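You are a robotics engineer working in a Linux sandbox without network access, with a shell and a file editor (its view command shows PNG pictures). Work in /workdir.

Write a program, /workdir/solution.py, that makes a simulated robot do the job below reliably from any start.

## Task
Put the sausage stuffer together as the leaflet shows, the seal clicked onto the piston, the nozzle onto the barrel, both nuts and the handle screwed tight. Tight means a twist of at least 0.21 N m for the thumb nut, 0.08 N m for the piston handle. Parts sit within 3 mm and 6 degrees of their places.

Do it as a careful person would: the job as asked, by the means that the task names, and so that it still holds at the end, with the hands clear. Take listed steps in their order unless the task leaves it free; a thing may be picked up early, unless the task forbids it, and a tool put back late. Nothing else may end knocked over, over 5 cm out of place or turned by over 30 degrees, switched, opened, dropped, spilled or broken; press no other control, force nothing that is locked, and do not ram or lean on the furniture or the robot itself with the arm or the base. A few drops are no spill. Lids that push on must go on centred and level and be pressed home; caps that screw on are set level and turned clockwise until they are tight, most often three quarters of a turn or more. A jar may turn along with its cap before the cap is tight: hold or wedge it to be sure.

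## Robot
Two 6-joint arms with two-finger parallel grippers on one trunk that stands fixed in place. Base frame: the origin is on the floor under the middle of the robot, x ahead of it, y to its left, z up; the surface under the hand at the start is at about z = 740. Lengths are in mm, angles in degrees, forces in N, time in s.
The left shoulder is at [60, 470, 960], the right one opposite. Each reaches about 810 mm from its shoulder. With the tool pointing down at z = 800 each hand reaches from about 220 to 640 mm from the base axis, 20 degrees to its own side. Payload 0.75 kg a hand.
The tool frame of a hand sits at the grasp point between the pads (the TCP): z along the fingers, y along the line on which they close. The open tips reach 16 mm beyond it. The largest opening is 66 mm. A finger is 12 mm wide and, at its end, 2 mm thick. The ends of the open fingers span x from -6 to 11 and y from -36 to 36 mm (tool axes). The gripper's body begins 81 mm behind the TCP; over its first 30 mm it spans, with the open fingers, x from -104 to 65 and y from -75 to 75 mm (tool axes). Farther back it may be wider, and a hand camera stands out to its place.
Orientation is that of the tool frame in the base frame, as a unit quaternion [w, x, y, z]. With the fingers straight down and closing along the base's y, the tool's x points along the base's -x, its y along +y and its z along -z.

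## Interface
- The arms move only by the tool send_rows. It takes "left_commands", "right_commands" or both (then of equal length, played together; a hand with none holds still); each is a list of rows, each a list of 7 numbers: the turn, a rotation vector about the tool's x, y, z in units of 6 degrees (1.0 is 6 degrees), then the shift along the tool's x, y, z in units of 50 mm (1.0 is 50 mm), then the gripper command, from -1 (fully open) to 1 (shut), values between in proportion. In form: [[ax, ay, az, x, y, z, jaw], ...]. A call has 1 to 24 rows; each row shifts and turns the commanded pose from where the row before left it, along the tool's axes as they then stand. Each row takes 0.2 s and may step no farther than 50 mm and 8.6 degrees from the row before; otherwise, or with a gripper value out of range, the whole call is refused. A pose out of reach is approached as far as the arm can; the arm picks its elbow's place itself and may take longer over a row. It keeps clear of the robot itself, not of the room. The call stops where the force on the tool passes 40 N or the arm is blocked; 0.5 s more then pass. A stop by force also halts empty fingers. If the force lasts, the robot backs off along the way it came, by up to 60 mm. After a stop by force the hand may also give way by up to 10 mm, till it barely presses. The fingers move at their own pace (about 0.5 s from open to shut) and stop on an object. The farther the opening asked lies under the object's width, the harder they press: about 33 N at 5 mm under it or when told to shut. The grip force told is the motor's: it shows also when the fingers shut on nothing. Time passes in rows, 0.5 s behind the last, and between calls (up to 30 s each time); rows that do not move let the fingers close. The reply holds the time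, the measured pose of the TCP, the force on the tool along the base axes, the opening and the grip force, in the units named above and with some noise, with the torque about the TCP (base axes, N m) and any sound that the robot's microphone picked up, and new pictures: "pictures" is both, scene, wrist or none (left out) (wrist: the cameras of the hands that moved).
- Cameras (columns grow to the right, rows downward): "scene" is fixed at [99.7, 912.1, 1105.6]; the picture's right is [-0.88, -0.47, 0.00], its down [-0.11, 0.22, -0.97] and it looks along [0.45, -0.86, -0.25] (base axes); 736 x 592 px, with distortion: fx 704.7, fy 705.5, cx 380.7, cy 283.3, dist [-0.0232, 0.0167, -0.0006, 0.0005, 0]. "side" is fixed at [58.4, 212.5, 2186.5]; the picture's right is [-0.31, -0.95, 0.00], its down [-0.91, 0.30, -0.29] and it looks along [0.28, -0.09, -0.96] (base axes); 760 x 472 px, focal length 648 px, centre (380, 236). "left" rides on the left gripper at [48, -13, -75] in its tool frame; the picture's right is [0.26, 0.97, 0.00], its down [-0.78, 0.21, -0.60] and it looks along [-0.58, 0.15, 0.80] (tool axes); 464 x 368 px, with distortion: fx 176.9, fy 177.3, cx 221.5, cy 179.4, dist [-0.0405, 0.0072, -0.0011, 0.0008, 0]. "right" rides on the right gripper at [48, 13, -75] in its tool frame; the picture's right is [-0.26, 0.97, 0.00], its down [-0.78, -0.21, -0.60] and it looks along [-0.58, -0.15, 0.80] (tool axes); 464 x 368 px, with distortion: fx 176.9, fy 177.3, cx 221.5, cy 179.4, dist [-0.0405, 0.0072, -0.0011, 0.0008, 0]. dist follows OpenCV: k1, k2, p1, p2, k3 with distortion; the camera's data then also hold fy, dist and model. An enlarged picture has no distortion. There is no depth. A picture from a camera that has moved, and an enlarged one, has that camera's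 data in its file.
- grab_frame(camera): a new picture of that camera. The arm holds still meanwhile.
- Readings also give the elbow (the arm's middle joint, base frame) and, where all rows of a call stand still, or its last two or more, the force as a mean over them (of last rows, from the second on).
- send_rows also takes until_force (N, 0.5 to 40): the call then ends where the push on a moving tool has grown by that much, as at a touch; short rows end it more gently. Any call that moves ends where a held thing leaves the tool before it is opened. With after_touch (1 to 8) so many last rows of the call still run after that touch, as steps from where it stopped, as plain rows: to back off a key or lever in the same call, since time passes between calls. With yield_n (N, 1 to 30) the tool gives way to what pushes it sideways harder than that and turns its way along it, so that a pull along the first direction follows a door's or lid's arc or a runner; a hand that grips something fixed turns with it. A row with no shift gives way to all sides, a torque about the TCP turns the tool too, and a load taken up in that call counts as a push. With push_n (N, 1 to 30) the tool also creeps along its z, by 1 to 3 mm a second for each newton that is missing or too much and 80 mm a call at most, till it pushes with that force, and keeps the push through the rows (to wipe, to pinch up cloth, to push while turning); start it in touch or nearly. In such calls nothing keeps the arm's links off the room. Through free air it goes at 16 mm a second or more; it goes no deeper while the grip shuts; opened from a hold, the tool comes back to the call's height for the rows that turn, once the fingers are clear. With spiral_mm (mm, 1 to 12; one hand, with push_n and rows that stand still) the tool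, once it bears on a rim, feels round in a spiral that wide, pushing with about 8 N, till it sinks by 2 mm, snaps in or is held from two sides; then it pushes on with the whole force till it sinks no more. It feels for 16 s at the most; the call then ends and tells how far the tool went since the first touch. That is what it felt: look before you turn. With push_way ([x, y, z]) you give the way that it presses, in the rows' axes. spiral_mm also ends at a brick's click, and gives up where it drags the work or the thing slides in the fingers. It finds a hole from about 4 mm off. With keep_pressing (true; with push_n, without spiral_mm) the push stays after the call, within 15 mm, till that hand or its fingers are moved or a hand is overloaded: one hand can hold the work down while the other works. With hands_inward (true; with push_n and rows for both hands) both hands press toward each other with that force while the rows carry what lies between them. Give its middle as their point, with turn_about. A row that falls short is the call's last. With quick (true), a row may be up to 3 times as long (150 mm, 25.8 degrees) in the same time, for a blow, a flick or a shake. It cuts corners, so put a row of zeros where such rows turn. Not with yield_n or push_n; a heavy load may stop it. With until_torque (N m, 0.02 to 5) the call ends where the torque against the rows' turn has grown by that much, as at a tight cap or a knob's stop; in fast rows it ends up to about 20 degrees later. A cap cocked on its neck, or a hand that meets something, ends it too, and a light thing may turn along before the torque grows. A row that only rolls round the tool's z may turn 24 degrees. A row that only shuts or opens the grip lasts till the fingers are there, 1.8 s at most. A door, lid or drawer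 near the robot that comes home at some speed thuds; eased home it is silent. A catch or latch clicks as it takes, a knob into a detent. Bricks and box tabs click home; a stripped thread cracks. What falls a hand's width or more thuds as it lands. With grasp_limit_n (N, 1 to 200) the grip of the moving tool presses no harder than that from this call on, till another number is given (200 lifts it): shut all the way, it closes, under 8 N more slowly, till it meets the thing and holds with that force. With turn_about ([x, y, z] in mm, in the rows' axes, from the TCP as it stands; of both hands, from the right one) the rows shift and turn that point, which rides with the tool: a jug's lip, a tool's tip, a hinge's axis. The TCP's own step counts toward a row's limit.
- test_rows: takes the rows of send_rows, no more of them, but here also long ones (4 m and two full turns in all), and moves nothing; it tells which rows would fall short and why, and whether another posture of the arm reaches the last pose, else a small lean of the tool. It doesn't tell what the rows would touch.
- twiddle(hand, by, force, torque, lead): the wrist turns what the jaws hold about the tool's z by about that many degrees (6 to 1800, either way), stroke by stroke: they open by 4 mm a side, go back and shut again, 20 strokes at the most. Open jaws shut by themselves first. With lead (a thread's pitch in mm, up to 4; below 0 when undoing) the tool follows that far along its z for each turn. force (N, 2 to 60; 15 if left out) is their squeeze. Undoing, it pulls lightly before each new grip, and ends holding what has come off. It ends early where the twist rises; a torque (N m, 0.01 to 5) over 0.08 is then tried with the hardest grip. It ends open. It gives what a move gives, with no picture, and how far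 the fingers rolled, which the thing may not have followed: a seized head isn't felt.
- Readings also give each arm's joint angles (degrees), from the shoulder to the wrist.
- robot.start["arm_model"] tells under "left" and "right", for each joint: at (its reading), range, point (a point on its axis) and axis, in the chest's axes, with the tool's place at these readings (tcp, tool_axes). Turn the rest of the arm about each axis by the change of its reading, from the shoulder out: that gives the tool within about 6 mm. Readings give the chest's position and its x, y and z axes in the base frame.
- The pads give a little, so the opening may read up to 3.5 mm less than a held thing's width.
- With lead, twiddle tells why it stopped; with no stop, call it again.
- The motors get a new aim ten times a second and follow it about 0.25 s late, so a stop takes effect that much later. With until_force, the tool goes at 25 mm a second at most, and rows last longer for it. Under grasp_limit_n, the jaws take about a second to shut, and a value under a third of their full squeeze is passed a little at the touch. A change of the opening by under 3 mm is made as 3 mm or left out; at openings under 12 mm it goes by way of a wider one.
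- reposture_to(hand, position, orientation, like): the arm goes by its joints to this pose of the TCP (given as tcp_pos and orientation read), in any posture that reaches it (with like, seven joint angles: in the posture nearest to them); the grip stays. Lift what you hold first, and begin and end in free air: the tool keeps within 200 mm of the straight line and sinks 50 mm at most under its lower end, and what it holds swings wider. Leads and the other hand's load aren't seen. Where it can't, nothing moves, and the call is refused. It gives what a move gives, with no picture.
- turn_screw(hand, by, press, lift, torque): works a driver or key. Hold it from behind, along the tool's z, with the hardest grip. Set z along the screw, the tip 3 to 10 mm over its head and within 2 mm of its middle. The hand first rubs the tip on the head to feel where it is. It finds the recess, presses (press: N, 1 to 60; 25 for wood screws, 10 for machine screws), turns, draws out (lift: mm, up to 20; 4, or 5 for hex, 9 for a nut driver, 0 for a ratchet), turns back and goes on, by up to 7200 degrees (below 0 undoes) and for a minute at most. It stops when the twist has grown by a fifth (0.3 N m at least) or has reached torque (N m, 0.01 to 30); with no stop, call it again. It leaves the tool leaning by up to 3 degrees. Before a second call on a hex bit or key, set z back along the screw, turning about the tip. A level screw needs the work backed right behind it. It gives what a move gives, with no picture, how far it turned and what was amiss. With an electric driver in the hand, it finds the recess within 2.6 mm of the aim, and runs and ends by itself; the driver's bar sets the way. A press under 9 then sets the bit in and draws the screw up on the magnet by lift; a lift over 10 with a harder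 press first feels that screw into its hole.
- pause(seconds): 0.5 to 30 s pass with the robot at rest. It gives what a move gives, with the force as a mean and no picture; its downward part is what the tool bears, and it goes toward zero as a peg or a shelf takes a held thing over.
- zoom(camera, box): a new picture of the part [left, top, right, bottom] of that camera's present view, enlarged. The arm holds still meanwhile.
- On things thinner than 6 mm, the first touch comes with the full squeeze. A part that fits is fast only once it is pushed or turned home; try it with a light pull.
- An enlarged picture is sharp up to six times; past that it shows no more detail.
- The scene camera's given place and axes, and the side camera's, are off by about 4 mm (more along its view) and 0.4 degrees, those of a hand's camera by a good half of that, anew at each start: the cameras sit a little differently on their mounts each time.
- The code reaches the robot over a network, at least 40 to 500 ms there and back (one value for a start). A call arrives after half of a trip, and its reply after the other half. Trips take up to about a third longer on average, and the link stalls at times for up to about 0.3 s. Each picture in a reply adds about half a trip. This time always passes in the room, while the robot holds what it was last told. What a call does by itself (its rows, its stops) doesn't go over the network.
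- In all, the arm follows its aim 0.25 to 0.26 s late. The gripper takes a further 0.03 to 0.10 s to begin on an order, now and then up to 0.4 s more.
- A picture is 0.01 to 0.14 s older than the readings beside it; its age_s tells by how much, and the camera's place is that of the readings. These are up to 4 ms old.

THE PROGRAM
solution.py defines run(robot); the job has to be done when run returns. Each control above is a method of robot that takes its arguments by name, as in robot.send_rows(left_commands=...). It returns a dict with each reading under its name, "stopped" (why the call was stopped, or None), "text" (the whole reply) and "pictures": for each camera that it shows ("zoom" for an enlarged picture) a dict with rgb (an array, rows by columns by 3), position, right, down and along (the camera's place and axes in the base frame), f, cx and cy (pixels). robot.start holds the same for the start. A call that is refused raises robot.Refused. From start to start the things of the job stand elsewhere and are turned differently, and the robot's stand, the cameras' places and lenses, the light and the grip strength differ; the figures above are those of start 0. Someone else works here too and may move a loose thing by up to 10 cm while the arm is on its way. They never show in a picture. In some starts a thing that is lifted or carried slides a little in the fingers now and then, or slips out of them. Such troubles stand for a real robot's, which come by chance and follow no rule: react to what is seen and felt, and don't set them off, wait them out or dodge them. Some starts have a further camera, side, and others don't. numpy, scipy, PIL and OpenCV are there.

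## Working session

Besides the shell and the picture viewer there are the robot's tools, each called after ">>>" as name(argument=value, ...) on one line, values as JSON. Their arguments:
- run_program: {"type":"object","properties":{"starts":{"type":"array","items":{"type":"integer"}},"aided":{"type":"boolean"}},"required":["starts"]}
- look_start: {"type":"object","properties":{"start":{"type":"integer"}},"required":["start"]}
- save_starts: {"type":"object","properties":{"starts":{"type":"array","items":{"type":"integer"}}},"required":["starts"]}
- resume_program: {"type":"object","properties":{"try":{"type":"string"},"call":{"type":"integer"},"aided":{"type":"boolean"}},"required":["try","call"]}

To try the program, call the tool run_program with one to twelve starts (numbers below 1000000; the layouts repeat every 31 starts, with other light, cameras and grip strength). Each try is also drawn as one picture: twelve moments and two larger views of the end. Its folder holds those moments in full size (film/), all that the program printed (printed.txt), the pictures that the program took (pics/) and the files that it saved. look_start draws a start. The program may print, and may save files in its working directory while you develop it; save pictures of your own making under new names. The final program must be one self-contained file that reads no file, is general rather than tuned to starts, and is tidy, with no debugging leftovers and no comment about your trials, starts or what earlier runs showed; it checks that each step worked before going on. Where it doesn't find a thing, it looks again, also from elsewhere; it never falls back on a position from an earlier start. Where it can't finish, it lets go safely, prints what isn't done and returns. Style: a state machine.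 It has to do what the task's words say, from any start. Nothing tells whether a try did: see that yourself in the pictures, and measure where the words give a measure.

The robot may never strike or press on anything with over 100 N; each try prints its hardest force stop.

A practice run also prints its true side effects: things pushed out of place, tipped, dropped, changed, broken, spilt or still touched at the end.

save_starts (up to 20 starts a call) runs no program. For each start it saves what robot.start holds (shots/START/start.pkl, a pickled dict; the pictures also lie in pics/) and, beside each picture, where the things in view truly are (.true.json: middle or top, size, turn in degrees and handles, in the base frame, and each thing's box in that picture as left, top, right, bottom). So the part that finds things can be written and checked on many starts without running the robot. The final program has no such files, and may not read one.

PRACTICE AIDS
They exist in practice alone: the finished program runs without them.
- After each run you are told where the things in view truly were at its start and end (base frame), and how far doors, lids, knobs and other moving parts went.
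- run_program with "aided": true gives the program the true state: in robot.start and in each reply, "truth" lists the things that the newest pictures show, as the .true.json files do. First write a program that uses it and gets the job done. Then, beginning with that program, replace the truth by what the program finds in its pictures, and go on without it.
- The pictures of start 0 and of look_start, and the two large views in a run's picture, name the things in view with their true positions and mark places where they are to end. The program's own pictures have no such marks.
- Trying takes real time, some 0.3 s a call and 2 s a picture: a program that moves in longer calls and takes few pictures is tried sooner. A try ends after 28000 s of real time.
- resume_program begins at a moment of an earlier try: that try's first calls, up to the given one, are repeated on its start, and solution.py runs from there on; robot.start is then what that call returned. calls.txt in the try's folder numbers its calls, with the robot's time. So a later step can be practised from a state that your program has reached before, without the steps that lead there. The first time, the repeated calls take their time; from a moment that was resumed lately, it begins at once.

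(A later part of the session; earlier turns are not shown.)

```bash
cd /workdir && cat src/world.py src/see.py
```

```text
from see import *

# ------------------------------------------------------------- world model

CAMERA_MOUNT = {"left": frame((47.7, -12.6, -75), turn((-31.16, -24.0, 72.47))),
                "right": frame((47.7, 12.6, -75), turn((-25.66, -33.4, 100.8)))}
MID_POSTURE = np.array([40.0, 20.0, 85.0, 0.0, 70.0, 0.0])
DRIFT = np.array([0.04, 0.04, 0.06, 0.1, 0.1, 0.1])
# An arm's errors: joint offsets, their slopes, their local drift, the shoulder's pose, two link lengths.
OFFSET, SLOPE, LOCAL, ROOT, LINKS = slice(0, 6), slice(6, 12), slice(12, 18), slice(18, 24), slice(24, 26)
ARM_SIGMA = np.r_[1.2, 1, 1, 3.5, 2.5, 2.5, 0.3, 0.4, 0.4, 0.3, 0.3, 0.1, DRIFT, 4, 4, 3, 0.6, 0.6, 0.01, 1.5, 1.5]
EXACT = (0.01,) * 6


class World:
    """A Kalman filter over a tree of frames: the arms' errors, the cameras and the parts."""

    def __init__(self):
        self.P = np.diag(np.tile(ARM_SIGMA, 2) ** 2)
        self.errors = {hand: np.zeros(len(ARM_SIGMA)) for hand in SIDE}
        self.slots = {hand + " wrist": slice(k * len(ARM_SIGMA), (k + 1) * len(ARM_SIGMA))
                      for k, hand in enumerate(SIDE)}
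        self.joints, self.openings = {}, {}
        self.parents, self.locals, self.parts = {}, {}, []
        self.dead_ends, self.screwing = [], None
        for hand in SIDE:
            self.put(hand, np.eye(4), (0.4, 0.4, 0.7, 0.1, 0.1, 0.1), hand + " wrist")
            self.put(hand + " camera", CAMERA_MOUNT[hand], (2, 2, 4, 0.25, 0.25, 0.25), hand + " wrist")

    def put(self, name, local, sigmas, parent=None):
        """Set a frame anew, with the uncertainty `sigmas` in its own axes."""
        if name not in self.slots:
            self.slots[name] = slice(len(self.P), len(self.P) + 6)
            self.P = np.pad(self.P, (0, 6))
        self.parents[name], self.locals[name] = parent, local
        self.parts = self.parts + [part for part in self.parents if kind_of(part) in MESH
                                   and part not in self.parts and self.rides_on(part, name)]
        self.P[self.slots[name]] = self.P[:, self.slots[name]] = 0
        self.loosen(name, sigmas)

    def forget(self, name):
        """A part, and all that is on it, is no longer known to be anywhere."""
        self.attach(name, None)
        self.parts = [part for part in self.parts if not self.rides_on(part, name)]

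    def imagine(self, name, local, parent=None):
        """A copy for planning, with one part elsewhere."""
        other = copy.copy(self)
        other.locals, other.parents = {**self.locals, name: local}, {**self.parents, name: parent}
        other.parts = [*self.parts, *([] if name in self.parts else [name])]
        return other

    def loosen(self, name, sigmas, pivot=np.eye(4)):
        """A frame may have moved by `sigmas`, about the frame `pivot` fixed in it."""
        A = carry(inv(pivot))
        self.P[self.slots[name], self.slots[name]] += A @ np.diag(np.square(sigmas)) @ A.T

    def pivot(self, name):
        """The frame in a part about which it is apt to move: the hand that holds it, or its middle, set level."""
        if self.parents[name] in SIDE:
            return inv(self.locals[name])
        return frame(MESH[kind_of(name)].middle * [1, 1, tilt_of(self.pose(name)) > 30], self.pose(name)[:3, :3].T)

    def loosened(self, name, sigmas):
        """A copy in which a part may have moved by `sigmas` about its pivot."""
        other = copy.copy(self)
        other.P = self.P.copy()
        other.loosen(name, sigmas, self.pivot(name))
        return other

    def spun(self, name, angle):
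        """A copy in which a part has turned about its axis, without what is on it."""
        other, slot, A = self.loosened(name, EXACT), self.slots[name], carry(rz(angle))
        other.locals = {part: rz(-angle) @ T if self.parents[part] == name else T for part, T in self.locals.items()}
        other.locals[name] = self.locals[name] @ rz(angle)
        other.P[slot] = A @ other.P[slot]
        other.P[:, slot] = other.P[:, slot] @ A.T
        other.loosen(name, (0.5, 0.5, 0.2, 0.1, 0.1, 6))
        return other

    def attach(self, name, parent):
        """From now on the frame moves with another one (None: with the table)."""
        self.locals[name], J = self.relative(name, parent)
        self.parents[name] = parent
        F = np.eye(len(self.P))
        F[self.slots[name]] = J
        self.P = F @ self.P @ F.T

    def move_joints(self, hand, q):
        if hand in self.joints:
            keep = math.exp(-0.5 * np.linalg.norm((q - self.joints[hand]) * [1, 1, 1, 0.5, 0.5, 0.3]) / 20)
            k = self.slots[hand + " wrist"].start + np.arange(LOCAL.start, LOCAL.stop)
            self.errors[hand][LOCAL] *= keep
            self.P[k] *= keep
            self.P[:, k] *= keep
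            self.P[k, k] += (1 - keep ** 2) * DRIFT ** 2
        self.joints[hand] = q

    def wrist(self, hand, q, with_jacobian=False):
        """Where the tool frame truly is when the joints read q."""
        e, spread = self.errors[hand], (q - MID_POSTURE) / 60
        tool, points, axes = chain(hand, q + e[OFFSET] + e[SLOPE] * spread + e[LOCAL])
        links, root = unit(np.diff(points[1:4], axis=0)), frame(shoulder(hand))
        T = root @ twist(e[ROOT]) @ inv(root) @ frame(e[LINKS] @ links) @ tool
        if not with_jacobian:
            return T
        Rt = tool[:3, :3].T
        joints = np.vstack([Rt @ np.radians(cross(axes, tool[:3, 3] - points)).T, Rt @ axes.T])
        return T, np.c_[joints, joints * spread, joints, carry(inv(root) @ tool), np.r_[Rt @ links.T, np.zeros((3, 2))]]

    def tool(self, hand, q):
        return self.wrist(hand, q) @ self.locals[hand]

    def solve(self, hand, T, near):
        """The joint readings near `near` at which the fingers truly have the pose T, or None."""
        q = near
        for _ in range(3):
            q = inverse(hand, T @ inv(self.tool(hand, q)) @ forward(hand, q), q)
            if q is None:
                break
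        return q

    def postures(self, hand, T):
        """About the joint readings for each of many poses of the fingers."""
        e, root = self.errors[hand], frame(shoulder(hand))
        return inverses(hand, root @ inv(twist(e[ROOT])) @ inv(root) @ T) - e[OFFSET]

    def pose(self, name):
        if name is None:
            return np.eye(4)
        if name.endswith("wrist"):
            return self.wrist(name.split()[0], self.joints[name.split()[0]])
        return self.pose(self.parents[name]) @ self.locals[name]

    def locate(self, name):
        """A frame's pose, and its twist for a change of the state."""
        J = np.zeros((6, len(self.P)))
        if name is None:
            return np.eye(4), J
        if name.endswith("wrist"):
            T, J[:, self.slots[name]] = self.wrist(name.split()[0], self.joints[name.split()[0]], True)
            return T, J
        T, J = self.locate(self.parents[name])
        J = carry(self.locals[name]) @ J
        J[:, self.slots[name]] += np.eye(6)
        return T @ self.locals[name], J

    def relative(self, name, other):
        (T, J), (S, K) = self.locate(name), self.locate(other)
        L = inv(S) @ T
        return L, J - carry(L) @ K

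    def doubt(self, name, other=None, pivot=np.eye(4)):
        """The uncertainty of one frame (at `pivot`) against another."""
        J = carry(pivot) @ self.relative(name, other)[1]
        return np.sqrt(np.diag(J @ self.P @ J.T))

    def nudge(self, dx):
        for name, slot in self.slots.items():
            if name.endswith("wrist"):
                self.errors[name.split()[0]] += dx[slot]
            else:
                self.locals[name] = self.locals[name] @ twist(dx[slot])

    def update(self, name, other, measured, information, gradient=np.zeros(6), noise=np.zeros((6, 6))):
        """Take in a measured pose of one frame in another."""
        applied = np.zeros(len(self.P))
        for _ in range(3):
            T, J = self.relative(name, other)
            gain = self.P @ J.T @ np.linalg.inv(np.eye(6) + information @ (J @ self.P @ J.T + noise))
            dx = gain @ (information @ (untwist(inv(T) @ measured) + J @ applied) + gradient)
            self.nudge(dx - applied)
            applied = dx
        self.P = self.P - gain @ information @ J @ self.P
        self.P = (self.P + self.P.T) / 2

    def rests(self, name, height, other=None, sigmas=(0.2, 0.15)):
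        """Take in that a part stands level, with its origin at that height in another frame."""
        T = self.relative(name, other)[0]
        level = frame((T[0, 3], T[1, 3], height)) @ rz(yaw_of(T))
        self.update(name, other, level, np.diag([0, 0, sigmas[0] ** -2, sigmas[1] ** -2, sigmas[1] ** -2, 0]))

    def rides_on(self, name, carrier):
        return name is not None and (name == carrier or self.rides_on(self.parents.get(name), carrier))

    def footing(self, name):
        """The part at the bottom of the stack that a part is in; None if a hand holds it."""
        if name not in self.parts:
            return None
        return name if self.parents[name] is None else self.footing(self.parents[name])

    def group(self, name, carrier=None):
        """The parts that move with a frame, with their poses in it (or in `carrier`)."""
        back = inv(self.pose(carrier or name))
        return [(part, back @ self.pose(part)) for part in self.parts if self.rides_on(part, name)]

    def meshes(self, name):
        return fingers(self.openings[name]) if name in SIDE else [(MESH[kind_of(name)], np.eye(4))]

    def screens(self, camera, without):
        """Everything that may hide something, in the camera's frame."""
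        back = inv(self.pose(camera))
        found = [(mesh, back @ self.pose(name) @ local) for name in self.parts + list(SIDE)
                 if name != without and kind_of(name) != "tray" for mesh, local in self.meshes(name)]
        for hand in SIDE:
            if not camera.startswith(hand):
                points = chain(hand, self.joints[hand])[1]
                found.append((GRIPPER_MESH[hand], back @ self.pose(hand)))
                found += [(LINK_MESH, back @ frame(a, swing(UP, b - a))) for a, b in zip(points[1:3], points[2:4])]
        return found

    def expect(self, name, camera):
        """A thing's expected pose before a camera, its uncertainty, and the part of that due to the picture."""
        T, J = self.relative(name, camera)
        ray = T[:3, :3].T @ T[:3, 3]
        noise = np.diag(np.square([0.12, 0.12, 0.12, 0.1, 0.1, 0.1]))
        noise[:3, :3] += np.outer(ray, ray) * 0.006 ** 2
        return T, J @ self.P @ J.T + noise, noise

    def fit(self, picture, camera, name):
        T, covariance, _ = self.expect(name, camera)
        return Fit(picture, self.meshes(name), T, covariance, self.screens(camera, name))

    def accept(self, camera, name, fit):
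        self.update(name, camera, fit.pose, fit.information, fit.gradient, self.expect(name, camera)[2])
from parts import *

# ------------------------------------------------------------ edge fitting

RANDOM = np.random.default_rng(0)
EDGE_NOISE = 0.05


def camera_frame(data):
    axes = np.array([data["right"], data["down"], data["along"]], float).T
    return frame(data["position"], Rotation.from_matrix(axes).as_matrix())


def smooth(image, sigma):
    return cv2.GaussianBlur(image, (0, 0), sigma)


class Lens:
    """A camera without distortion."""

    def __init__(self, f, centre, size):
        self.f, self.centre, self.size = float(f), np.array(centre, float), np.array(size)

    def pixel(self, points):
        return self.centre + self.f * points[..., :2] / np.maximum(points[..., 2:], 1e-3)

    def ray(self, pixels):
        xy = (np.asarray(pixels, float) - self.centre) / self.f
        return np.concatenate([xy, np.ones_like(xy[..., :1])], -1)


class Picture(Lens):
    """An enlarged (and so undistorted) picture."""

    def __init__(self, data):
        self.rgb = np.asarray(data["rgb"])[:, :, :3]
        super().__init__(data["f"], (data["cx"], data["cy"]), self.rgb.shape[1::-1])
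        self.stated = camera_frame(data)
        self.tones = smooth(np.sqrt(self.rgb.astype(np.float32) + 8), 0.7)
        self.fields = {}

    def sample(self, uv):
        uv = uv.astype(np.float32)
        return cv2.remap(self.tones, uv[..., 0], uv[..., 1], cv2.INTER_LINEAR, borderMode=cv2.BORDER_REPLICATE)

    def without(self, screens):
        """A copy with no edges where the given meshes are."""
        mask = np.zeros(self.tones.shape[:2], np.uint8)
        for mesh, T in screens:
            corners = apply(T, mesh.triangles)
            for triangle in np.clip(self.pixel(corners[(corners[..., 2] > 8).all(1)]), -9000, 9000):
                cv2.fillConvexPoly(mask, triangle.round().astype(np.int32), 1)
        other = copy.copy(self)
        other.fields = {0: self.field(0) * (cv2.dilate(mask, np.ones((5, 5), np.uint8)) == 0)}
        return other

    def field(self, level):
        """Three complex edge maps, blurred by 2**level: any edge (at twice its angle), redness, lightness."""
        if level not in self.fields:
            if level == 0:
                tones = smooth(self.tones, 0.7)
                g = (cv2.Sobel(tones, cv2.CV_32F, 1, 0) + 1j * cv2.Sobel(tones, cv2.CV_32F, 0, 1)) / 8
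                red, light = g[..., 0] - g[..., 1], g.mean(2)
                maps = [(g ** 2).mean(2) / (1.3 * smooth((abs(g) ** 2).mean(2), 1.3) + 0.06 ** 2),
                        red / np.sqrt(1.3 * smooth(abs(red) ** 2, 1.3) + 0.25 ** 2),
                        light / np.sqrt(1.3 * smooth(abs(light) ** 2, 1.3) + 0.25 ** 2)]
            else:
                sigma = 1.2 * math.sqrt(3) * 2 ** (level - 1)
                maps = [2 * (smooth(m.real, sigma) + 1j * smooth(m.imag, sigma)) for m in self.field(level - 1)]
            maps = np.array(maps, np.complex64)
            maps[:, [0, -1]] = maps[:, :, [0, -1]] = 0
            self.fields[level] = maps
        return self.fields[level]


class Outline:
    """The visible edge points of a group of meshes at the pose T before the camera, `beyond` or more off its axis."""

    def __init__(self, picture, group, T, screens=(), spacing=4.0, margin=-3, beyond=0):
        self.picture = picture
        found = []
        for mesh, local in group:
            points, tangents, outward, colours, contour = mesh.outline(inv(T @ local)[:3, 3], spacing / picture.f)
            R = local[:3, :3].T
            found.append((apply(local, points), tangents @ R, outward @ R, colours, contour))
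        points, tangents, outward, colours, contour = (np.concatenate(c) for c in zip(*found))
        lifted = apply(T, points + 0.5 * outward)
        uv = picture.pixel(lifted)
        keep = (lifted[:, 2] > 15) & (uv > -margin).all(1) & (uv < picture.size - 1 + margin).all(1)
        for mesh, at in [(m, T @ local) for m, local in group] + list(screens):
            back = inv(at)
            keep[keep] = ~mesh.hides(back[:3, 3], apply(back, lifted[keep]))
        keep &= np.linalg.norm(points[:, :2], axis=1) >= beyond
        self.points, self.tangents, self.outward = points[keep], tangents[keep], outward[keep]
        self.colours, self.contour = colours[keep], contour[keep]
        self.shares = np.ones(len(self))

    def __len__(self):
        return len(self.points)

    def project(self, T):
        """Pixels, outward normals, and the shift along them for a twist of the group."""
        X = apply(T, self.points)
        f, uv = self.picture.f, self.picture.pixel(X)
        xy, depth = X[:, :2] / X[:, 2:], X[:, 2:]
        along, out = (v[:, :2] - xy * v[:, 2:] for v in (self.tangents @ T[:3, :3].T, self.outward @ T[:3, :3].T))
        normals = unit(along[:, ::-1] * [1, -1] + 1e-12)
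        normals *= np.where(np.einsum("ij,ij->i", normals, out) < 0, -1, 1)[:, None]
        g = (np.c_[normals, -np.einsum("ij,ij->i", normals, xy)] * f / depth) @ T[:3, :3]
        return uv, normals, np.c_[g, np.radians(cross(self.points, g))]

    def even(self, T, reach):
        """Let edges that lie within `reach` pixels of each other count as one."""
        uv = self.project(T)[0] @ [1, 1j]
        self.shares = 1 / np.exp(-abs(uv[:, None] - uv) ** 2 / reach ** 2).sum(1)
        return self

    def scores(self, T, poses, level):
        """How well the picture's edges agree with the outline at each of many poses near T."""
        normals = self.project(T)[1] @ [1, 1j]
        signed = np.flatnonzero(self.contour & (self.colours != STEEL))
        index = np.r_[np.arange(len(self)), signed]
        layer = np.r_[np.zeros(len(self), int), np.where(self.colours[signed] == RED, 1, 2)]
        weight = np.r_[normals ** 2, np.where(self.colours[signed] == BLACK, 1, -1) * normals[signed]]
        X = poses[:, :3].astype(np.float32) @ np.r_[self.points[index].T, [np.ones(len(index))]].astype(np.float32)
        scale = np.float32(self.picture.f) / np.maximum(X[:, 2], 10)
        (width, height), centre = self.picture.size, (self.picture.centre + 0.5).astype(np.float32)
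        u = np.clip(X[:, 0] * scale + centre[0], 0, width - 1).astype(np.int32)
        v = np.clip(X[:, 1] * scale + centre[1], 0, height - 1).astype(np.int32)
        seen = self.picture.field(level).ravel()[(layer * height + v) * width + u]
        shares = self.shares[index] / max(self.shares[index].sum(), 1e-6)
        return (seen @ (shares * weight.conj()).astype(np.complex64)).real

    def match(self, T, sigma):
        """For each point the offset of the likeliest edge of the right kind, its weight, and the Jacobian."""
        uv, normals, J = self.project(T)
        reach = np.ceil(2.5 * sigma + 1)
        offsets = np.arange(-reach - 0.5, reach + 0.6, 0.5)
        line = uv[:, None] + offsets[:, None] * normals[:, None]
        side = normals[:, None, ::-1] * [1.2, -1.2]
        tones = sum(self.picture.sample(line + k * side) for k in (-1, 0, 1)) / 3
        slope = tones[:, 2:] - tones[:, :-2]
        strength = np.sqrt((slope ** 2).mean(2))
        light, redness = slope.mean(2), slope[..., 0] - slope[..., 1]
        for colour, fits in ((RED, redness < 0), (BLACK, light > 0), (WHITE, light < 0)):
            mine = (self.contour & (self.colours == colour))[:, None]
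            strength = np.where(mine & ~fits, 0.3 * strength, strength)
        offsets, mid, before, after = offsets[2:-2], strength[:, 1:-1], strength[:, :-2], strength[:, 2:]
        clear = np.clip(mid - EDGE_NOISE, 0, None)
        score = clear / (clear + 0.25) * np.exp(-0.5 * (offsets / (sigma + 0.5)) ** 2)
        k = np.argmax(score * ((mid >= before) & (mid > after)), 1)
        i = np.arange(len(k))
        m, b, a, c = mid[i, k], before[i, k], after[i, k], clear[i, k]
        offset = offsets[k] + 0.25 * np.clip((a - b) / np.maximum(2 * m - a - b, 1e-6), -1, 1)
        return offset, (c / (c + 0.12)) * ((m >= b) & (m > a)), J


def twists(d):
    poses = np.tile(np.eye(4), (len(d), 1, 1))
    poses[:, :3, :3] = Rotation.from_rotvec(d[:, 3:], degrees=True).as_matrix()
    poses[:, :3, 3] = d[:, :3]
    return poses


def search(picture, group, T0, covariance, screens=()):
    """The pose within the given uncertainty at which the outline agrees best with the picture."""
    outline = Outline(picture, group, T0, screens, spacing=4.0)
    if len(outline) > 200:
        outline = Outline(picture, group, T0, screens, spacing=len(outline) / 45)
    if len(outline) < 12:
        return T0
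    J = outline.project(T0)[2]
    prior, pixels = np.linalg.inv(covariance), J.T @ J / len(J)
    spread = math.sqrt(np.trace(pixels @ covariance))
    if spread < 0.8:
        return T0
    d = RANDOM.multivariate_normal(np.zeros(6), 1.7 * covariance, int(np.clip(300 * spread, 500, 4000)))
    top = int(np.clip(np.log2(spread / 2), 0, 3))
    for level in [*range(top, 0, -1), min(top, 1), 0, 0]:
        score = outline.scores(T0, T0 @ twists(d), level) - 0.004 * np.einsum("ij,jk,ik->i", d, prior, d)
        best = d[np.argsort(-score)[:30]]
        jitter = np.linalg.inv(pixels / (0.7 * 2 ** level) ** 2 + 4 * prior)
        d = np.r_[best, np.repeat(best, 16, 0) + RANDOM.multivariate_normal(np.zeros(6), jitter, 16 * len(best))]
    return T0 @ twist(best[0])


class Fit:
    """The pose before the camera that fits a group of meshes to a picture's edges, given a prior."""

    def __init__(self, picture, group, T0, covariance, screens=()):
        prior, T = np.linalg.inv(covariance), search(picture, group, T0, covariance, screens)
        self.information, self.gradient = np.zeros((6, 6)), np.zeros(6)
        self.score, self.count, self.spread = 0.0, 0, 0.0
        for step, sigma in enumerate((1.5, 1.2, 1.0, 0.7, 0.5, 0.5)):
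            if step % 3 == 0:
                outline = Outline(picture, group, T, screens)
            if len(outline) < 12:
                break
            offset, weight, J = outline.match(T, sigma)
            known, d = untwist(inv(T0) @ T), np.zeros(6)
            for _ in range(4):
                w = weight / (1 + ((offset - J @ d) / (1.2 * sigma)) ** 2) ** 2 / (2.5 * sigma) ** 2
                H, g = J.T @ (w[:, None] * J), J.T @ (w * offset)
                d = np.linalg.solve(H + prior, g - prior @ known)
            T = T @ twist(d)
            self.information, self.gradient = H, g - H @ d
        else:
            self.score, self.count = float(outline.scores(T, T[None], 0)[0]), len(outline)
            self.spread = math.sqrt(np.trace(J.T @ J @ covariance) / len(J))
        self.pose = T
        known = untwist(inv(T0) @ T)
        self.surprise = math.sqrt(known @ prior @ known)

    @property
    def convincing(self):
        """The wider the search was (`spread`, in pixels), the better the edges have to agree."""
        return (self.count >= 20 and self.surprise < 6 and self.score > 0.4 + 0.01 * min(self.spread, 15)
                and self.score * math.sqrt(self.count) > 2 + 1.2 * math.log1p(self.spread))
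```

```bash
cd /workdir && cat src/arm.py src/harness.py; cat build.py; cat t31.py; cat rep.sh
```

```text
from drag import *

# ------------------------------------------------------------- arm control

JOINT_GRAIN = np.array([0.03, 0.04, 0.05, 0.1, 0.08, 0.15])
STIFFNESS = np.array([84.0, 260.0, 185.0, 56.0, 80.0, 20.0])
HOME = {hand: tool_frame((310, 420 * side, 1070), 180 - 12 * side) for hand, side in SIDE.items()}


class Trouble(Exception):
    """A step did not go as planned. `dead_ends` are the hands and poses that had best not be tried again."""

    def __init__(self, why, *dead_ends):
        super().__init__(why)
        self.dead_ends = dead_ends


class NoWay(Trouble):
    """A move is out of reach or not clear."""


class Dropped(Trouble):
    """What a hand held has left it."""


def friction(q):
    """How far each aim has to lead its joint before it slides; the shoulder's grows with the reach."""
    reach = 306 * math.sin(math.radians(q[1] + 11)) + 300 * math.sin(math.radians(q[1] + q[2]))
    return np.array([0.3, 0.16 + 0.00105 * reach, 0.36, 0.1, 0.12, 0.22])


def read_pose(reply, hand):
    w, x, y, z = reply[hand + "_orientation"]
    return frame(reply[hand + "_tcp_pos"], Rotation.from_quat([x, y, z, w]).as_matrix())


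class Arm:
    """One arm. Each joint sticks until its aim leads it by `sag`, give or take its friction (degrees)."""

    def __init__(self, rig, hand):
        self.rig, self.world, self.hand = rig, rig.world, hand
        start = rig.robot.start
        self.aim = read_pose(start, hand)
        self.camera_offset = start["pictures"][hand]["position"] - (self.aim @ CAMERA_MOUNT[hand])[:3, 3]
        self.sag = np.zeros(6)
        self.note(start)
        self.width, self.holding, self.held_width = WIDEST, None, 0.0

    def note(self, reply):
        hand = self.hand
        angles = np.delete(reply[hand + "_joint angles"], 2)
        exact = inverse(hand, read_pose(reply, hand), angles)
        self.q = angles if exact is None or abs(exact - angles).max() > 1 else exact
        self.force = np.array(reply.get(hand + "_mean force", reply[hand + "_contact_force"]))
        self.torque = np.array(reply[hand + "_ft_torque"])
        self.opening = self.world.openings[hand] = reply[hand + "_opening"]
        self.world.move_joints(hand, self.q)

    def note_picture(self, picture):
        q = inverse(self.hand, frame(-self.camera_offset) @ picture.stated @ inv(CAMERA_MOUNT[self.hand]), self.q)
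        if q is not None:
            self.world.move_joints(self.hand, q)

    @property
    def pose(self):
        return self.world.tool(self.hand, self.q)

    @property
    def load(self):
        return self.world.group(self.hand)

    @property
    def is_free(self):
        return not self.holding and self.world.screwing != self.hand

    @property
    def lag(self):
        aimed = inverse(self.hand, self.aim, self.q)
        return self.sag if aimed is None else wrap(aimed - self.q)

    def lead(self, q, force, torque=(0, 0, 0)):
        """How far the aims have to lead the joints for the tool to exert a force (N) and a torque (N m)."""
        J = jacobian(self.hand, q)
        return np.degrees(np.degrees(J[:3].T) @ force / 1000 + J[3:].T @ torque) / STIFFNESS

    def lose_aim(self):
        self.aim = forward(self.hand, self.q + self.sag - self.lead(self.q, self.force, self.torque))

    def rows(self, aims):
        """Rows that lead the aim through the given poses, none of them too long."""
        rows = []
        for goal in aims:
            start, (distance, angle) = self.aim, gap(self.aim, goal)
            rolling = distance < 0.01 and start[:3, 2] @ goal[:3, 2] > 1 - 1e-9
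            count = int(max(distance / 48, angle / (23.9 if rolling else 8.3))) + 1
            for k in range(count):
                aim = blend(start, goal, (k + 1) / count)
                step = np.round(untwist(inv(self.aim) @ aim), 5)
                step[:5] *= not rolling
                rows.append([*(step[3:] / 6), *(step[:3] / 50), 1 - 2 * self.width / WIDEST])
                self.aim = self.aim @ twist(step)
        return [[float(x) for x in row] for row in rows]

    def play(self, aims, **options):
        """Send the aim through poses (as the motors read them). Returns whether all were played."""
        rows = self.rows(aims)
        for k in range(0, len(rows), 24):
            reply = self.rig.call("send_rows", **{self.hand + "_commands": rows[k:k + 24]}, **options)
            halted = reply["stopped"] or "out of reach" in reply["text"]
            if "pose is now the measured one" in reply["text"]:
                self.aim = read_pose(reply, self.hand)
            elif halted or "push_n" in options:
                self.lose_aim()
            if self.holding and ("left the tool" in str(reply["stopped"]) or self.opening < self.held_width / 2 - 1):
                name, self.holding = self.holding, None
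                self.world.forget(name)
                raise Dropped(f"the {name} slipped out of the {self.hand} hand")
            if halted:
                return False
        return True

    def follow(self, path, forces=None, rest=1, **options):
        """Lead the joints along a path, each aimed beyond its friction in the way that it has to go.
        `forces` are what the tool is to exert at each of its points."""
        before, reached, pulled, aims = self.q, self.q, np.zeros(6), []
        travel = abs(np.array(path) - before).max(0)
        for k, q in enumerate(path):
            moving = abs(q - reached) > JOINT_GRAIN
            pulled = np.where(moving, np.sign(q - reached), pulled)
            reached = np.where(moving, q, reached)
            lead = self.sag + pulled * friction(q) + (0 if forces is None else self.lead(q, forces[k]))
            aims.append(forward(self.hand, reached + lead))
        done = self.play(aims + aims[-1:] * rest, **options)
        if done and forces is None:
            error = self.lag - self.sag
            sliding = (pulled != 0) & ((travel > 0.8) | ((self.q - before) * pulled > 0.05) | (error * pulled > friction(q)))
            error -= np.where(sliding, pulled * friction(q), np.clip(error, -friction(q), friction(q)))
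            self.sag += (0.9 if travel.max() > 4 else 0.5) * error
        return done

    def solve(self, T, near=None):
        q = self.world.solve(self.hand, T, self.q if near is None else near)
        if q is None or (q < JOINT_LOW).any() or (q > JOINT_HIGH).any():
            raise NoWay(f"the {self.hand} arm can't reach", (self.hand, T))
        return q

    def line(self, goal, step, start=None):
        """The joint path that takes the fingers straight to a pose."""
        start, path = self.pose if start is None else start, [self.q]
        distance, angle = gap(start, goal)
        count = int(max(distance / step, angle / min(7, step / 2.5))) + 1
        for k in range(count):
            path.append(self.solve(blend(start, goal, (k + 1) / count), path[-1]))
        return path[1:]

    def claim(self, path):
        """Have the other arm, if it is free, get out of the way of a path. Returns the path."""
        room, other = Room(self.world, self.hand, things=False), self.rig.arms[OTHER[self.hand]]
        if other.is_free and min(room.clearance(q, self.opening, self.load) for q in path) < 3:
            other.make_way()
        return path

    def glide(self, goal, step=12, **options):
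        path = self.claim(self.line(goal, step))
        if len(path) > 1:
            path.insert(-1, 0.25 * path[-2] + 0.75 * path[-1])
        return self.follow(path, **options)

    def settle(self, goal, tolerance=0.6, point=(0, 0, 0), loose=(0, 0, 0), tries=7):
        """Bring a point of the hand to its place within the tolerance (mm); twice that along `loose`."""
        for k in range(tries):
            error = apply(goal, point) - apply(self.pose, point)
            axes = rz(bearing(goal[:3, 3] - shoulder(self.hand)))[:3, :3]
            judged = (error - 0.6 * (error @ loose) * np.array(loose)) @ axes
            if gap(self.pose, goal)[1] > 0.5 + 0.4 * tolerance:
                self.glide(goal)
            elif np.linalg.norm(judged) > tolerance * (1 + 0.6 * k / tries):
                self.glide(frame(axes @ np.where(abs(judged) > tolerance / 2, error @ axes, 0)) @ self.pose)
            else:
                break

    def push(self, goal, force=(0, 0, 0), step=4, rest=2, **options):
        """Go straight towards a pose that lies in touch with something, and press on by a force there."""
        path = self.claim(self.line(goal, step))
        ramp = np.linspace(0, 1, int(np.linalg.norm(force) / 2.5) + 2)[1:]
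        forces = [np.zeros(3)] * (len(path) - 1) + [share * np.array(force) for share in ramp]
        return self.follow(path + path[-1:] * (len(ramp) - 1), forces, rest, **options)

    def travel(self, goal, opening=None):
        """Go to a pose of the fingers by a way that is clear."""
        room, near = Room(self.world, self.hand), self.world.postures(self.hand, goal)
        self.width = self.width if opening is None else opening
        q = self.solve(goal, None if np.isnan(near).any() else near)
        for _ in range(3):
            path = route(room, self.q, q, max(self.width, self.opening), self.load)
            if path is None:
                break
            path = [self.q] + path
            if self.follow([0.6 * path[0] + 0.4 * path[1], *path[1:-1], 0.3 * path[-2] + 0.7 * path[-1], path[-1]]):
                return
            if self.rig.reply["stopped"]:
                raise Trouble(f"the {self.hand} arm was stopped on its way: {self.rig.reply['stopped']}")
        raise NoWay(f"no clear way for the {self.hand} arm", (self.hand, goal))

    @property
    def is_parked(self):
        return gap(self.pose, HOME[self.hand])[0] < 60

    def make_way(self):
        """Try to park. Returns whether the arm has moved there."""
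        if self.is_parked or self.world.screwing == self.hand:
            return False
        try:
            self.travel(HOME[self.hand])
        except NoWay:
            return False
        return True

    def jaws(self, width, **options):
        self.width = float(np.clip(width, 0, WIDEST))
        self.play([self.aim], **options)

    def grip(self, force):
        self.jaws(0, grasp_limit_n=force)
        self.jaws(0)

    def roll(self, angle, step=23.0, **options):
        """Turn the last joint alone: clockwise, seen from behind the fingers."""
        count = int(abs(angle) / step) + 1
        return self.play([self.aim @ rz(angle * (k + 1) / count) for k in range(count)], **options)
from dev import *
import rig as R, os, builtins, sys
from job import *
import job as J, traceback
os.makedirs('ov',exist_ok=True)
LOG=open('log.txt','a')
def say(*a): print(*a,file=LOG,flush=True)
STATE={'n':0,'calls':0,'wrench':[]}
def fmt(T): return '(%.1f %.1f %.1f | yaw %.1f tilt %.1f)'%(*T[:3,3],yaw_of(T),tilt_of(T))
def _read(self,picture,camera,names,slack=None,_o=R.Rig.read):
    W=self.world; fits=[]; of=World.fit
    def fit(w,p,c,n):
        T0=w.relative(n,c)[0]; f=of(w,p,c,n); fits.append((n,f,untwist(inv(T0)@f.pose),w.screens(c,n))); return f
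    World.fit=fit
    try: seen=_o(self,picture,camera,names,slack)
    finally: World.fit=of
    tries=Counter(x[0] for x in fits)
    fits=[max([x for x in fits if x[0]==n],key=lambda x:(seen.get(n) is x[1],x[1].score)) for n in tries]
    STATE['n']+=1
    say('  pic %d %s f=%.0f:'%(STATE['n'],camera,picture.f),'; '.join('%s%s %.2f n%d s%.1f w%.0f %s'%(n+'*'*(tries[n]>2),'' if n in seen else ' REJECT',f.score,f.count,f.surprise,f.spread,' '.join('%.1f'%x for x in d)) for n,f,d,_ in fits))
    from see import Outline
    im=(255*(picture.rgb[:,:,::-1]/255.)**.75).astype(np.uint8).copy()
    for n,f,_,scr in fits:
        o=Outline(picture,W.meshes(n),f.pose,scr,spacing=6)
        if len(o):
            for p in o.project(f.pose)[0]: cv2.circle(im,tuple(int(x) for x in p*16),12,(0,255,0) if n in seen else (255,0,255),-1,cv2.LINE_AA,4)
    cv2.imwrite('ov/%03d.jpg'%STATE['n'],im)
    return seen
R.Rig.read=_read
def _call(self,control,_o=R.Rig.call,**k):
    r=_o(self,control,**k); STATE['calls']+=1
    for t in r.get('truth',[]): STATE.setdefault('truth',{})[t['name']]=t
    extra=[l for l in r['text'].split('\n') if not l.startswith(('clock','left_','right_','left joints','right joints','chest','stops so far','picture','truth')) and l.strip()]
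    if control!='zoom' and (r['stopped'] or extra): say('  call',STATE['calls'],control,r['stopped'],' / '.join(extra)[:400])
    return r
R.Rig.call=_call
def _zoom(self,camera,box=None,_o=R.Rig.zoom):
    STATE['calls']+=1; return _o(self,camera,box)
R.Rig.zoom=_zoom
def seed(job,start):
    W=job.world; tr=truth(start)
    for n,ts in tr.items():
        if n not in NAME: continue
        k=NAME[n]; ts=sorted([t for t in ts if t['centre'][0]<560 or k!='tray'],key=lambda t:-t['centre'][1])
        for i,t in enumerate(ts):
            name=k if k not in('nut','tray') else (('left ','right ') if k=='tray' else ('first ','second '))[i if len(ts)>1 else int(t['centre'][1]<0)]+k
            T=true_pose(t)
            if k=='tray': T[2,3]=740
            W.put(name,T,(3,3,.3,.3,.3,3))
def save(job,tag):
    robot=job.robot; job.robot=None
    pickle.dump((job,STATE),open('state_%s.pkl'%tag,'wb')); job.robot=robot
    say('SAVED',tag,'at call',STATE['calls'])
def load(robot,path):
    job,st=pickle.load(open(path,'rb')); job.robot=robot; STATE.update(st); return job
def status(job,hand,tag=''):
    a=job.arms[hand]; say(tag,'tool',fmt(a.pose),'open %.1f'%a.opening,'F',np.round(a.force,1),'M',a.torque,'call',STATE['calls'])
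def rel(job,name,other,tag=''):
    h=[h for h in SIDE if job.world.rides_on(name,h)]
    say(tag,name,'in',other,fmt(job.world.relative(name,other)[0]),'sd',np.round(job.world.doubt(name,other),1),'F',np.round(job.arms[h[0]].force,1) if h else '','call',STATE['calls'])
def inhand(job,hand,name,grasp): say('in hand',untwist(job.world.relative(name,hand)[0]@grasp.pose),job.world.doubt(name,hand),'open',job.arms[hand].opening)


import find as F
def draw_fit(picture,W,camera,name,f,ok):
    STATE['n']+=1
    im=(255*(picture.rgb[:,:,::-1]/255.)**.75).astype(np.uint8).copy()
    o=Outline(picture,W.meshes(name),f.pose,W.screens(camera+' camera',name),spacing=6)
    if len(o):
        for p in o.project(f.pose)[0]: cv2.circle(im,tuple(int(x) for x in p*16),12,(0,255,0) if ok else (255,0,255),-1,cv2.LINE_AA,4)
    cv2.imwrite('ov/%03d.jpg'%STATE['n'],im)
def _try(self,picture,camera,name,rest,T,step,slack,_o=F.Finder.try_pose):
    f=_o(self,picture,camera,name,rest,T,step,slack)
    draw_fit(picture,self.world,camera,name,f,f.score>SURE)
    say('  pic %d try %s %s tilt%.0f %s f=%.0f score %.2f n%d s%.1f'%(STATE['n'],camera,name,tilt_of(rest.pose),'level' if slack[2]<1 else 'lean',picture.f,f.score,f.count,f.surprise),fmt(self.world.pose(camera+' camera')@f.pose))
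    return f
F.Finder.try_pose=_try
def _sweep(world,picture,camera,name,area,rests,_o=F.sweep):
    t=time.time(); found,step=_o(world,picture,camera,name,area,rests)
    out=[]
    for s,r,T in found:
        if len(out)<3 and all(gap(T,U)[0]>40 for _,U in out): out.append((s,T))
    STATE['n']+=1; im=(255*(picture.rgb[:,:,::-1]/255.)**.75).astype(np.uint8).copy()
    im[abs(picture.field(0)[0])==0]//=2
    for (s,T),c in zip(out,((0,255,0),(0,255,255),(0,0,255))):
        T=inv(world.pose(camera+' camera'))@T; o=Outline(picture,world.meshes(name),T,spacing=4)
        if len(o):
            for p in o.project(T)[0]: cv2.circle(im,tuple(int(x) for x in p*16),10,c,-1,cv2.LINE_AA,4)
    cv2.imwrite('ov/%03d.jpg'%STATE['n'],im)
    say('  pic %d sweep %s %s f=%.0f step %.1f %.1fs:'%(STATE['n'],camera,name,picture.f,step,time.time()-t),'; '.join('%.2f (%.0f %.0f)'%(s,*T[:2,3]) for s,T in out))
    return found,step
F.sweep=_sweep
def compare(job,s):
    L=pickle.load(open('/workdir/layouts.pkl','rb'))[s%31] if isinstance(s,int) else s
    W=job.world; out=[]
    for name in ['base',*TRAYS,*LOOSE_PARTS]:
        if name not in W.parts: out.append(name+' MISSING'); continue
        k=kind_of(name); T=W.pose(name); ts=[true_pose(t) for n,v in L.items() if NAME.get(n)==k for t in v]
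        U=min(ts,key=lambda U:gap(U,T)[0]); per=RESTS[k][0].period; dy=(yaw_of(T)-yaw_of(U)+per/2)%per-per/2
        out.append('%s%s %s y%.0f t%.0f'%('BAD ' if np.linalg.norm(T[:2,3]-U[:2,3])>14 else '',name,np.round(T[:3,3]-U[:3,3]).astype(int),dy,tilt_of(T)))
    say('COMPARE',' | '.join(out))
def which_layout(job):
    L=pickle.load(open('/workdir/layouts.pkl','rb')); p=job.robot.start['pictures']['scene']['position']
    return min(range(31),key=lambda k:gap(true_pose(L[k]['stuffer base'][0]),job.world.pose('base'))[0]+gap(true_pose(L[k]['stuffer base'][0]),job.world.pose('base'))[1])


def _facing(picture,group,T,screens,_o=F.facing):
    a=_o(picture,group,T,screens); say('  facing',a); return a
F.facing=_facing
def wrap_method(cls,name,before=None,after=None):
    o=getattr(cls,name)
    def w(self,*a,**k):
        if before: before(self,*a,**k)
        r=o(self,*a,**k)
        if after: after(self,r,*a,**k)
        return r
    w.__name__=name; setattr(cls,name,w)
def ins(s,tag): say(' ',tag,s.name,'h %.1f'%s.height,fmt(inv(s.seat)@s.world.relative(s.name,s.joint.target)[0]),'F',np.round(s.arm.force,1),'open %.1f'%s.arm.opening,'call',STATE['calls'])
wrap_method(Insertion,'push',after=lambda s,r,*a,**k: ins(s,'push%s'%(a,)))
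wrap_method(Insertion,'line_up',after=lambda s,r,*a,**k: ins(s,'lined up sd%s'%np.round(s.world.doubt(s.name,s.joint.target),1)))
wrap_method(Insertion,'start_thread',after=lambda s,r,*a,**k: ins(s,'started'))
wrap_method(Hands,'reach_for',before=lambda s,n,m: say(' REACH',n,m.hand,'cost %.1f'%m.cost,'lean %.0f'%(180-tilt_of(s.world.pose(n)@m.grasp.pose)),fmt(s.world.pose(n)),'to',fmt(m.way[-1]) if len(m.way) else '','call',STATE['calls']),after=lambda s,r,n,m: status(s,m.hand,'  gripped'))
wrap_method(Hands,'put_down',before=lambda s,h,T: say(' PUT',h,fmt(T)))
wrap_method(Hands,'drag',after=lambda s,r,d: say(' DRAGGED',fmt(s.world.pose('base')),'planned',fmt(d.move.way[-1])))
wrap_method(Job,'is_seated',after=lambda s,r,n: say(' SEATED',n,r,np.round(misfit(s.world,n),1),fmt(s.world.locals[n])))
wrap_method(Job,'see_seal',after=lambda s,r: say(' SEAL',fmt(s.world.locals['seal'])))
wrap_method(Screwing,'regrip',after=lambda s,r,*a: say('  regrip h %.1f wound %.0f open %.1f'%(s.height,s.wound,s.arm.opening),fmt(s.world.locals[s.name]),'off',np.round(s.arm.pose[:3,3]-s.world.pose(s.name)[:3,3],1),'call',STATE['calls']))
wrap_method(Arm,'roll',after=lambda s,r,a,*x,**k: a>0 and say('   roll %.0f'%a,r,'q5 %.0f'%s.q[5],'M %.2f'%s.torque[2],'F',np.round(s.force,1),'open %.1f'%s.opening))
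def _print(*a):
    builtins.print(*a)
    if a and a[0]=='planning again:':
        t=a[1]; say(' SHUN',t,[(h,fmt(T)) for h,T in t.dead_ends],' > '.join(f.name for f in traceback.extract_tb(t.__traceback__) if f.name!='w'),'call',STATE['calls'])
J.print=_print
def _trouble(s,state,t):
    say('TROUBLE',state,repr(t),'call',STATE['calls'])
    if not isinstance(t,Trouble): say(traceback.format_exc())
    else: say('   at',' > '.join(f.name for f in traceback.extract_tb(t.__traceback__) if f.name!='w'))
wrap_method(Job,'after_trouble',before=_trouble)
def _played(s,r,aims,**k):
    if 'mean force' in s.rig.reply['text'] and not s.rig.reply['stopped']: STATE['wrench'].append((s.hand,s.q,s.lag-s.sag,s.force,s.torque))
    if 'out of reach' in s.rig.reply['text']: say('   SHORT q',np.round(s.q),'aims',[np.round(inverses(s.hand,a)) for a in aims[::max(1,len(aims)//8)]])
wrap_method(Arm,'play',after=_played)
T0=time.time()
def drive(job,state='SURVEY',stop=(),most=99):
    """Run with a saved state before each step; stop before the given states."""
    plain=job.states
    def hook(k):
        def go():
            job.states=plain; save(job,'%d'%STATE['calls']); job.states=hooked
            say('STATE',k,'clock %.0f real %.0f'%(job.reply['clock'],time.time()-T0))
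            if k in stop or sum(job.troubles.values())>most: return 'END'
            return plain[k]()
        return go
    hooked={k:hook(k) for k in plain}; job.states=hooked
    job.run(state); say('END done',sorted(job.done),'clock %.0f real %.0f'%(job.reply['clock'],time.time()-T0))

DROPS={}
def plan_drops(robot,count,names=None):
    rng=np.random.default_rng(int(abs(sum(robot.start['left_tcp_pos'])*10+sum(robot.start['pictures']['scene']['position'])*1000)))
    for n in rng.permutation(names or list(LOOSE_PARTS))[:count]: DROPS[str(n)]=rng.uniform(.15,.8)
    say('DROPS',DROPS)
def _follow(self,path,forces=None,rest=1,_o=Arm.follow,**k):
    n=self.holding
    if n in DROPS and sys._getframe(1).f_code.co_name=='travel':
        P=np.array([forward(self.hand,q)[:3,3] for q in path]); d=np.linalg.norm(P[:,:2]-P[0,:2],axis=1)
        if d[-1]>80:
            i=int(np.argmax(d>DROPS.pop(n)*d[-1]))
            _o(self,path[:i+1],None,0); say('DROPPING',n,fmt(self.world.pose(n)),'call',STATE['calls'])
            self.holding=None; self.jaws(self.opening+25); self.jaws(0); self.world.forget(n)
            raise Dropped('the %s was let fall'%n)
    return _o(self,path,forces,rest,**k)
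Arm.follow=_follow
wrap_method(Arm,'make_way',after=lambda s,r: r and say('  MADE WAY',s.hand,' > '.join(f.name for f in traceback.extract_stack()[-7:-2] if f.name!='w')))
wrap_method(Job,'recover',after=lambda s,r: say(' RECOVERED',r,'; '.join(n+fmt(s.world.pose(n)) for n in s.todo if n in s.world.parts and (tilt_of(s.world.pose(n))>3 or n==s.todo[0]))))
import re,sys
order='kin shapes parts see world room route plan drag arm rig find hands fitting job'.split()
HEAD='''"""Puts the sausage stuffer together.

The parts are found and followed by fitting their outlines to enlarged pictures. A Kalman filter holds
their poses together with the errors of both arms. The state machine `Job`, at the end of the file, goes
through the leaflet's steps, checks each one, and after any trouble looks again and goes on from there.
"""
'''
out=HEAD
for m in order:
    s=open(f'/workdir/src/{m}.py').read()
    s=re.sub(r'^from \w+ import \*\n\n','',s)
    out+=('' if m=='kin' else '\n\n')+s.strip('\n')+'\n'
open(sys.argv[1] if len(sys.argv)>1 else '/workdir/final.py','w').write(out)
print(len(out.splitlines()),'lines; longest',max(map(len,out.splitlines())))
# offline replay of scan() on overview pictures taken after drops
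exec(open('/workdir/t18.py').read().split("if __name__")[0])
import glob,re,json,harness as H
ONLY=[a for a in sys.argv[1:] if ':' in a]; sys.argv=[a for a in sys.argv if ':' not in a]
H.say=print if ONLY else lambda *a: None
if not ONLY: F.sweep=F.sweep.__defaults__[0]; F.Finder.try_pose=F.Finder.try_pose.__defaults__[0]; F.facing=F.facing.__defaults__[0]
class Fake:
    def __init__(s,job,cam,d): s.job,s.cam,s.d,s.n=job,cam,d,0
    def zoom(s,camera,box):
        d=s.d; s.n+=1
        if s.n==1: return {'pictures':{'zoom':d}}
        L=s.job.lenses[camera]; K=np.array([[L['f'],0,L['cx']],[0,L['f'],L['cy']],[0,0,1.]])
        c=cv2.undistortPoints(np.array([[[box[0],(box[1]+box[3])/2]],[[box[2],(box[1]+box[3])/2]],[[(box[0]+box[2])/2,(box[1]+box[3])/2]]],float),K,np.array(L.get('dist',[0,0,0,0,0]),float))[:,0]
        h,w=d['rgb'].shape[:2]; f=w/(c[1,0]-c[0,0]); cx,cy=w/2-f*c[2,0],h/2-f*c[2,1]; k=f/d['f']
        rgb=cv2.warpAffine(d['rgb'],np.array([[k,0,cx-k*d['cx']],[0,k,cy-k*d['cy']]]),(w,h),flags=cv2.INTER_CUBIC,borderMode=cv2.BORDER_REPLICATE)
        return {'pictures':{'zoom':{**d,'rgb':rgb,'f':f,'cx':cx,'cy':cy}}}
def cases():
    out=[]
    for run in sorted(glob.glob('/workdir/runs/04[1-9]_start*')):
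        L=open(run+'/log.txt').read().split('\n')
        for i,l in enumerate(L):
            m=re.match(r"TROUBLE \w+ Dropped\('the (.*?) (was let|slipped).* call (\d+)",l)
            if not m: continue
            name,c0=m[1],int(m[3]); rec=[j for j in range(i,len(L)) if L[j].startswith(' RECOVERED')]
            if not rec: continue
            p=re.search(name+r'\((\S+) (\S+) (\S+) \| yaw (\S+) tilt (\S+)\)',L[rec[0]]); c1=int(L[rec[0]+1].split()[1])
            if not p: continue
            p=np.array([float(x) for x in p.groups()])
            if run.endswith('041_start30'): p=np.array([np.nan,415,318,0,90])
            sw=[(x[1],int(x[2])) for x in [re.search(r'sweep (\w+) '+name+r' f=(\d+) step \S+ (\S+)s',l) for l in L[i:rec[0]]] if x and int(x[2])<420]
            out.append((run,name,c0,c1,p,sw))
    return out
if __name__=='__main__':
  for run,name,c0,c1,p,sw in cases():
    if sys.argv[1:] and kind_of(name) not in sys.argv[1:]: continue
    res=[]; calls=open(run+'/calls.txt').read().split('\n'); k=kind_of(name)
    files=[f for f in sorted(glob.glob(run+'/pics/*_zoom.json')) if int(f.split('/')[-1][:-10])>=c0]
    for cam,ff in sw[:14]:
        while files and abs(json.load(open(files[0]))['f']-ff)>.6: files.pop(0)
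        if not files: break
        f=files.pop(0); c=int(f.split('/')[-1][:-10]); d=loadpic(f[:-5]+'.png')
        if ONLY and '%s:%d'%(run.split('start')[1],c) not in ONLY: continue
        job=pickle.load(open(run+'/state_%d.pkl'%c0,'rb'))[0]; W=job.world
        for h in SIDE: W.joints[h]=inverse(h,HOME[h]); W.openings[h]=10.
        job.arms[cam].q=inverse(cam,frame(-job.arms[cam].camera_offset)@camera_frame(d)@inv(CAMERA_MOUNT[cam])); job.arms[cam].note_picture(Picture(d))
        mid=np.array([*p[1:3],780]) if np.isnan(p[0]) else p[:3]+[0,0,MESH[k].middle[2]*(p[4]<45)]
        pts=ball(mid,MESH[k].radius*.7); uv=Picture(d).pixel(apply(inv(W.pose(cam+' camera')),pts))
        vis=(job.visible(cam,pts)&(uv>0).all(1)&(uv<d['rgb'].shape[1::-1]).all(1)).mean()
        job.robot=Fake(job,cam,d); area=region(mid if vis>.6 else W.locals[name][:3,3],(140,140))
        job.scan(cam,[name],area,cover(area,20),True)
        if name in W.parts:
            e=np.linalg.norm(apply(W.pose(name),MESH[k].middle)[:2]-mid[:2]); r='ok' if e<(25 if p[4]<20 or np.isnan(p[0]) else 60) or k=='nozzle' and e<60 else 'FALSE%.0f'%e
            r+='/t%.0f'%tilt_of(W.pose(name))
        else: r='-' if vis<.6 else 'MISS'
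        res.append('%d%s v%.1f %s'%(c,cam[0],vis,r))
    if res: print(run[-11:],name,'|',', '.join(res),flush=True)
#!/bin/bash
# rep.sh NNN : short report of a batch
for d in runs/$1_start*; do echo "== $d $(grep ^DROPS $d/log.txt | sed 's/\.\([0-9][0-9]\)[0-9]*/.\1/g')"; grep "^TROUBLE\|^ SHUN\|^END\|DROPPING\|RECOVERED\|MADE WAY\|Traceback\|Error" $d/log.txt | cut -c1-${2:-170}; done
```

```bash
cd /workdir && grep -l "slipped out" runs/*/log.txt | while read f; do echo "$f: $(grep -h 'slipped out' $f | cut -c1-110 | tr '\n' '|') $(grep -h '^END' $f | cut -c1-140)"; done; ls runs | wc -l; ls runs | cut -c1-3 | uniq -c | tail -15
```

```text
runs/039_start33/log.txt: TROUBLE NUT Dropped('the first nut slipped out of the left hand') call 425| END done ['barrel', 'bridge', 'nozzle', 'piston', 'seal'] clock 1013 real 1606
runs/039_start6/log.txt: TROUBLE NOZZLE Dropped('the nozzle slipped out of the left hand') call 202| END done ['barrel', 'bridge', 'first nut', 'handle', 'nozzle', 'piston', 'seal', 'second nut'] clock 1166 real 2075
runs/039_start7/log.txt: TROUBLE NOZZLE Dropped('the nozzle slipped out of the left hand') call 123| END done ['barrel', 'bridge', 'first nut', 'handle', 'nozzle', 'piston', 'seal', 'second nut'] clock 1148 real 2004
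runs/041_start12/log.txt: TROUBLE SEAL Dropped('the seal slipped out of the right hand') call 136| END done ['barrel', 'bridge', 'first nut', 'handle', 'nozzle', 'piston', 'seal', 'second nut'] clock 1375 real 2929
runs/041_start13/log.txt: TROUBLE NUT Dropped('the second nut slipped out of the right hand') call 465|TROUBLE NUT Dropped('the second nut slipped out of the right hand') call 487| END done ['barrel', 'bridge', 'first nut', 'nozzle', 'piston', 'seal', 'second nut'] clock 1395 real 2819
runs/041_start29/log.txt: TROUBLE BARREL Dropped('the barrel slipped out of the left hand') call 489| END done [] clock 980 real 1880
85
      1 027
      1 028
      1 029
      1 030
      1 031
      1 032
      3 033
      4 034
      2 035
      1 036
      1 037
      4 038
     12 039
     12 040
     12 041
```

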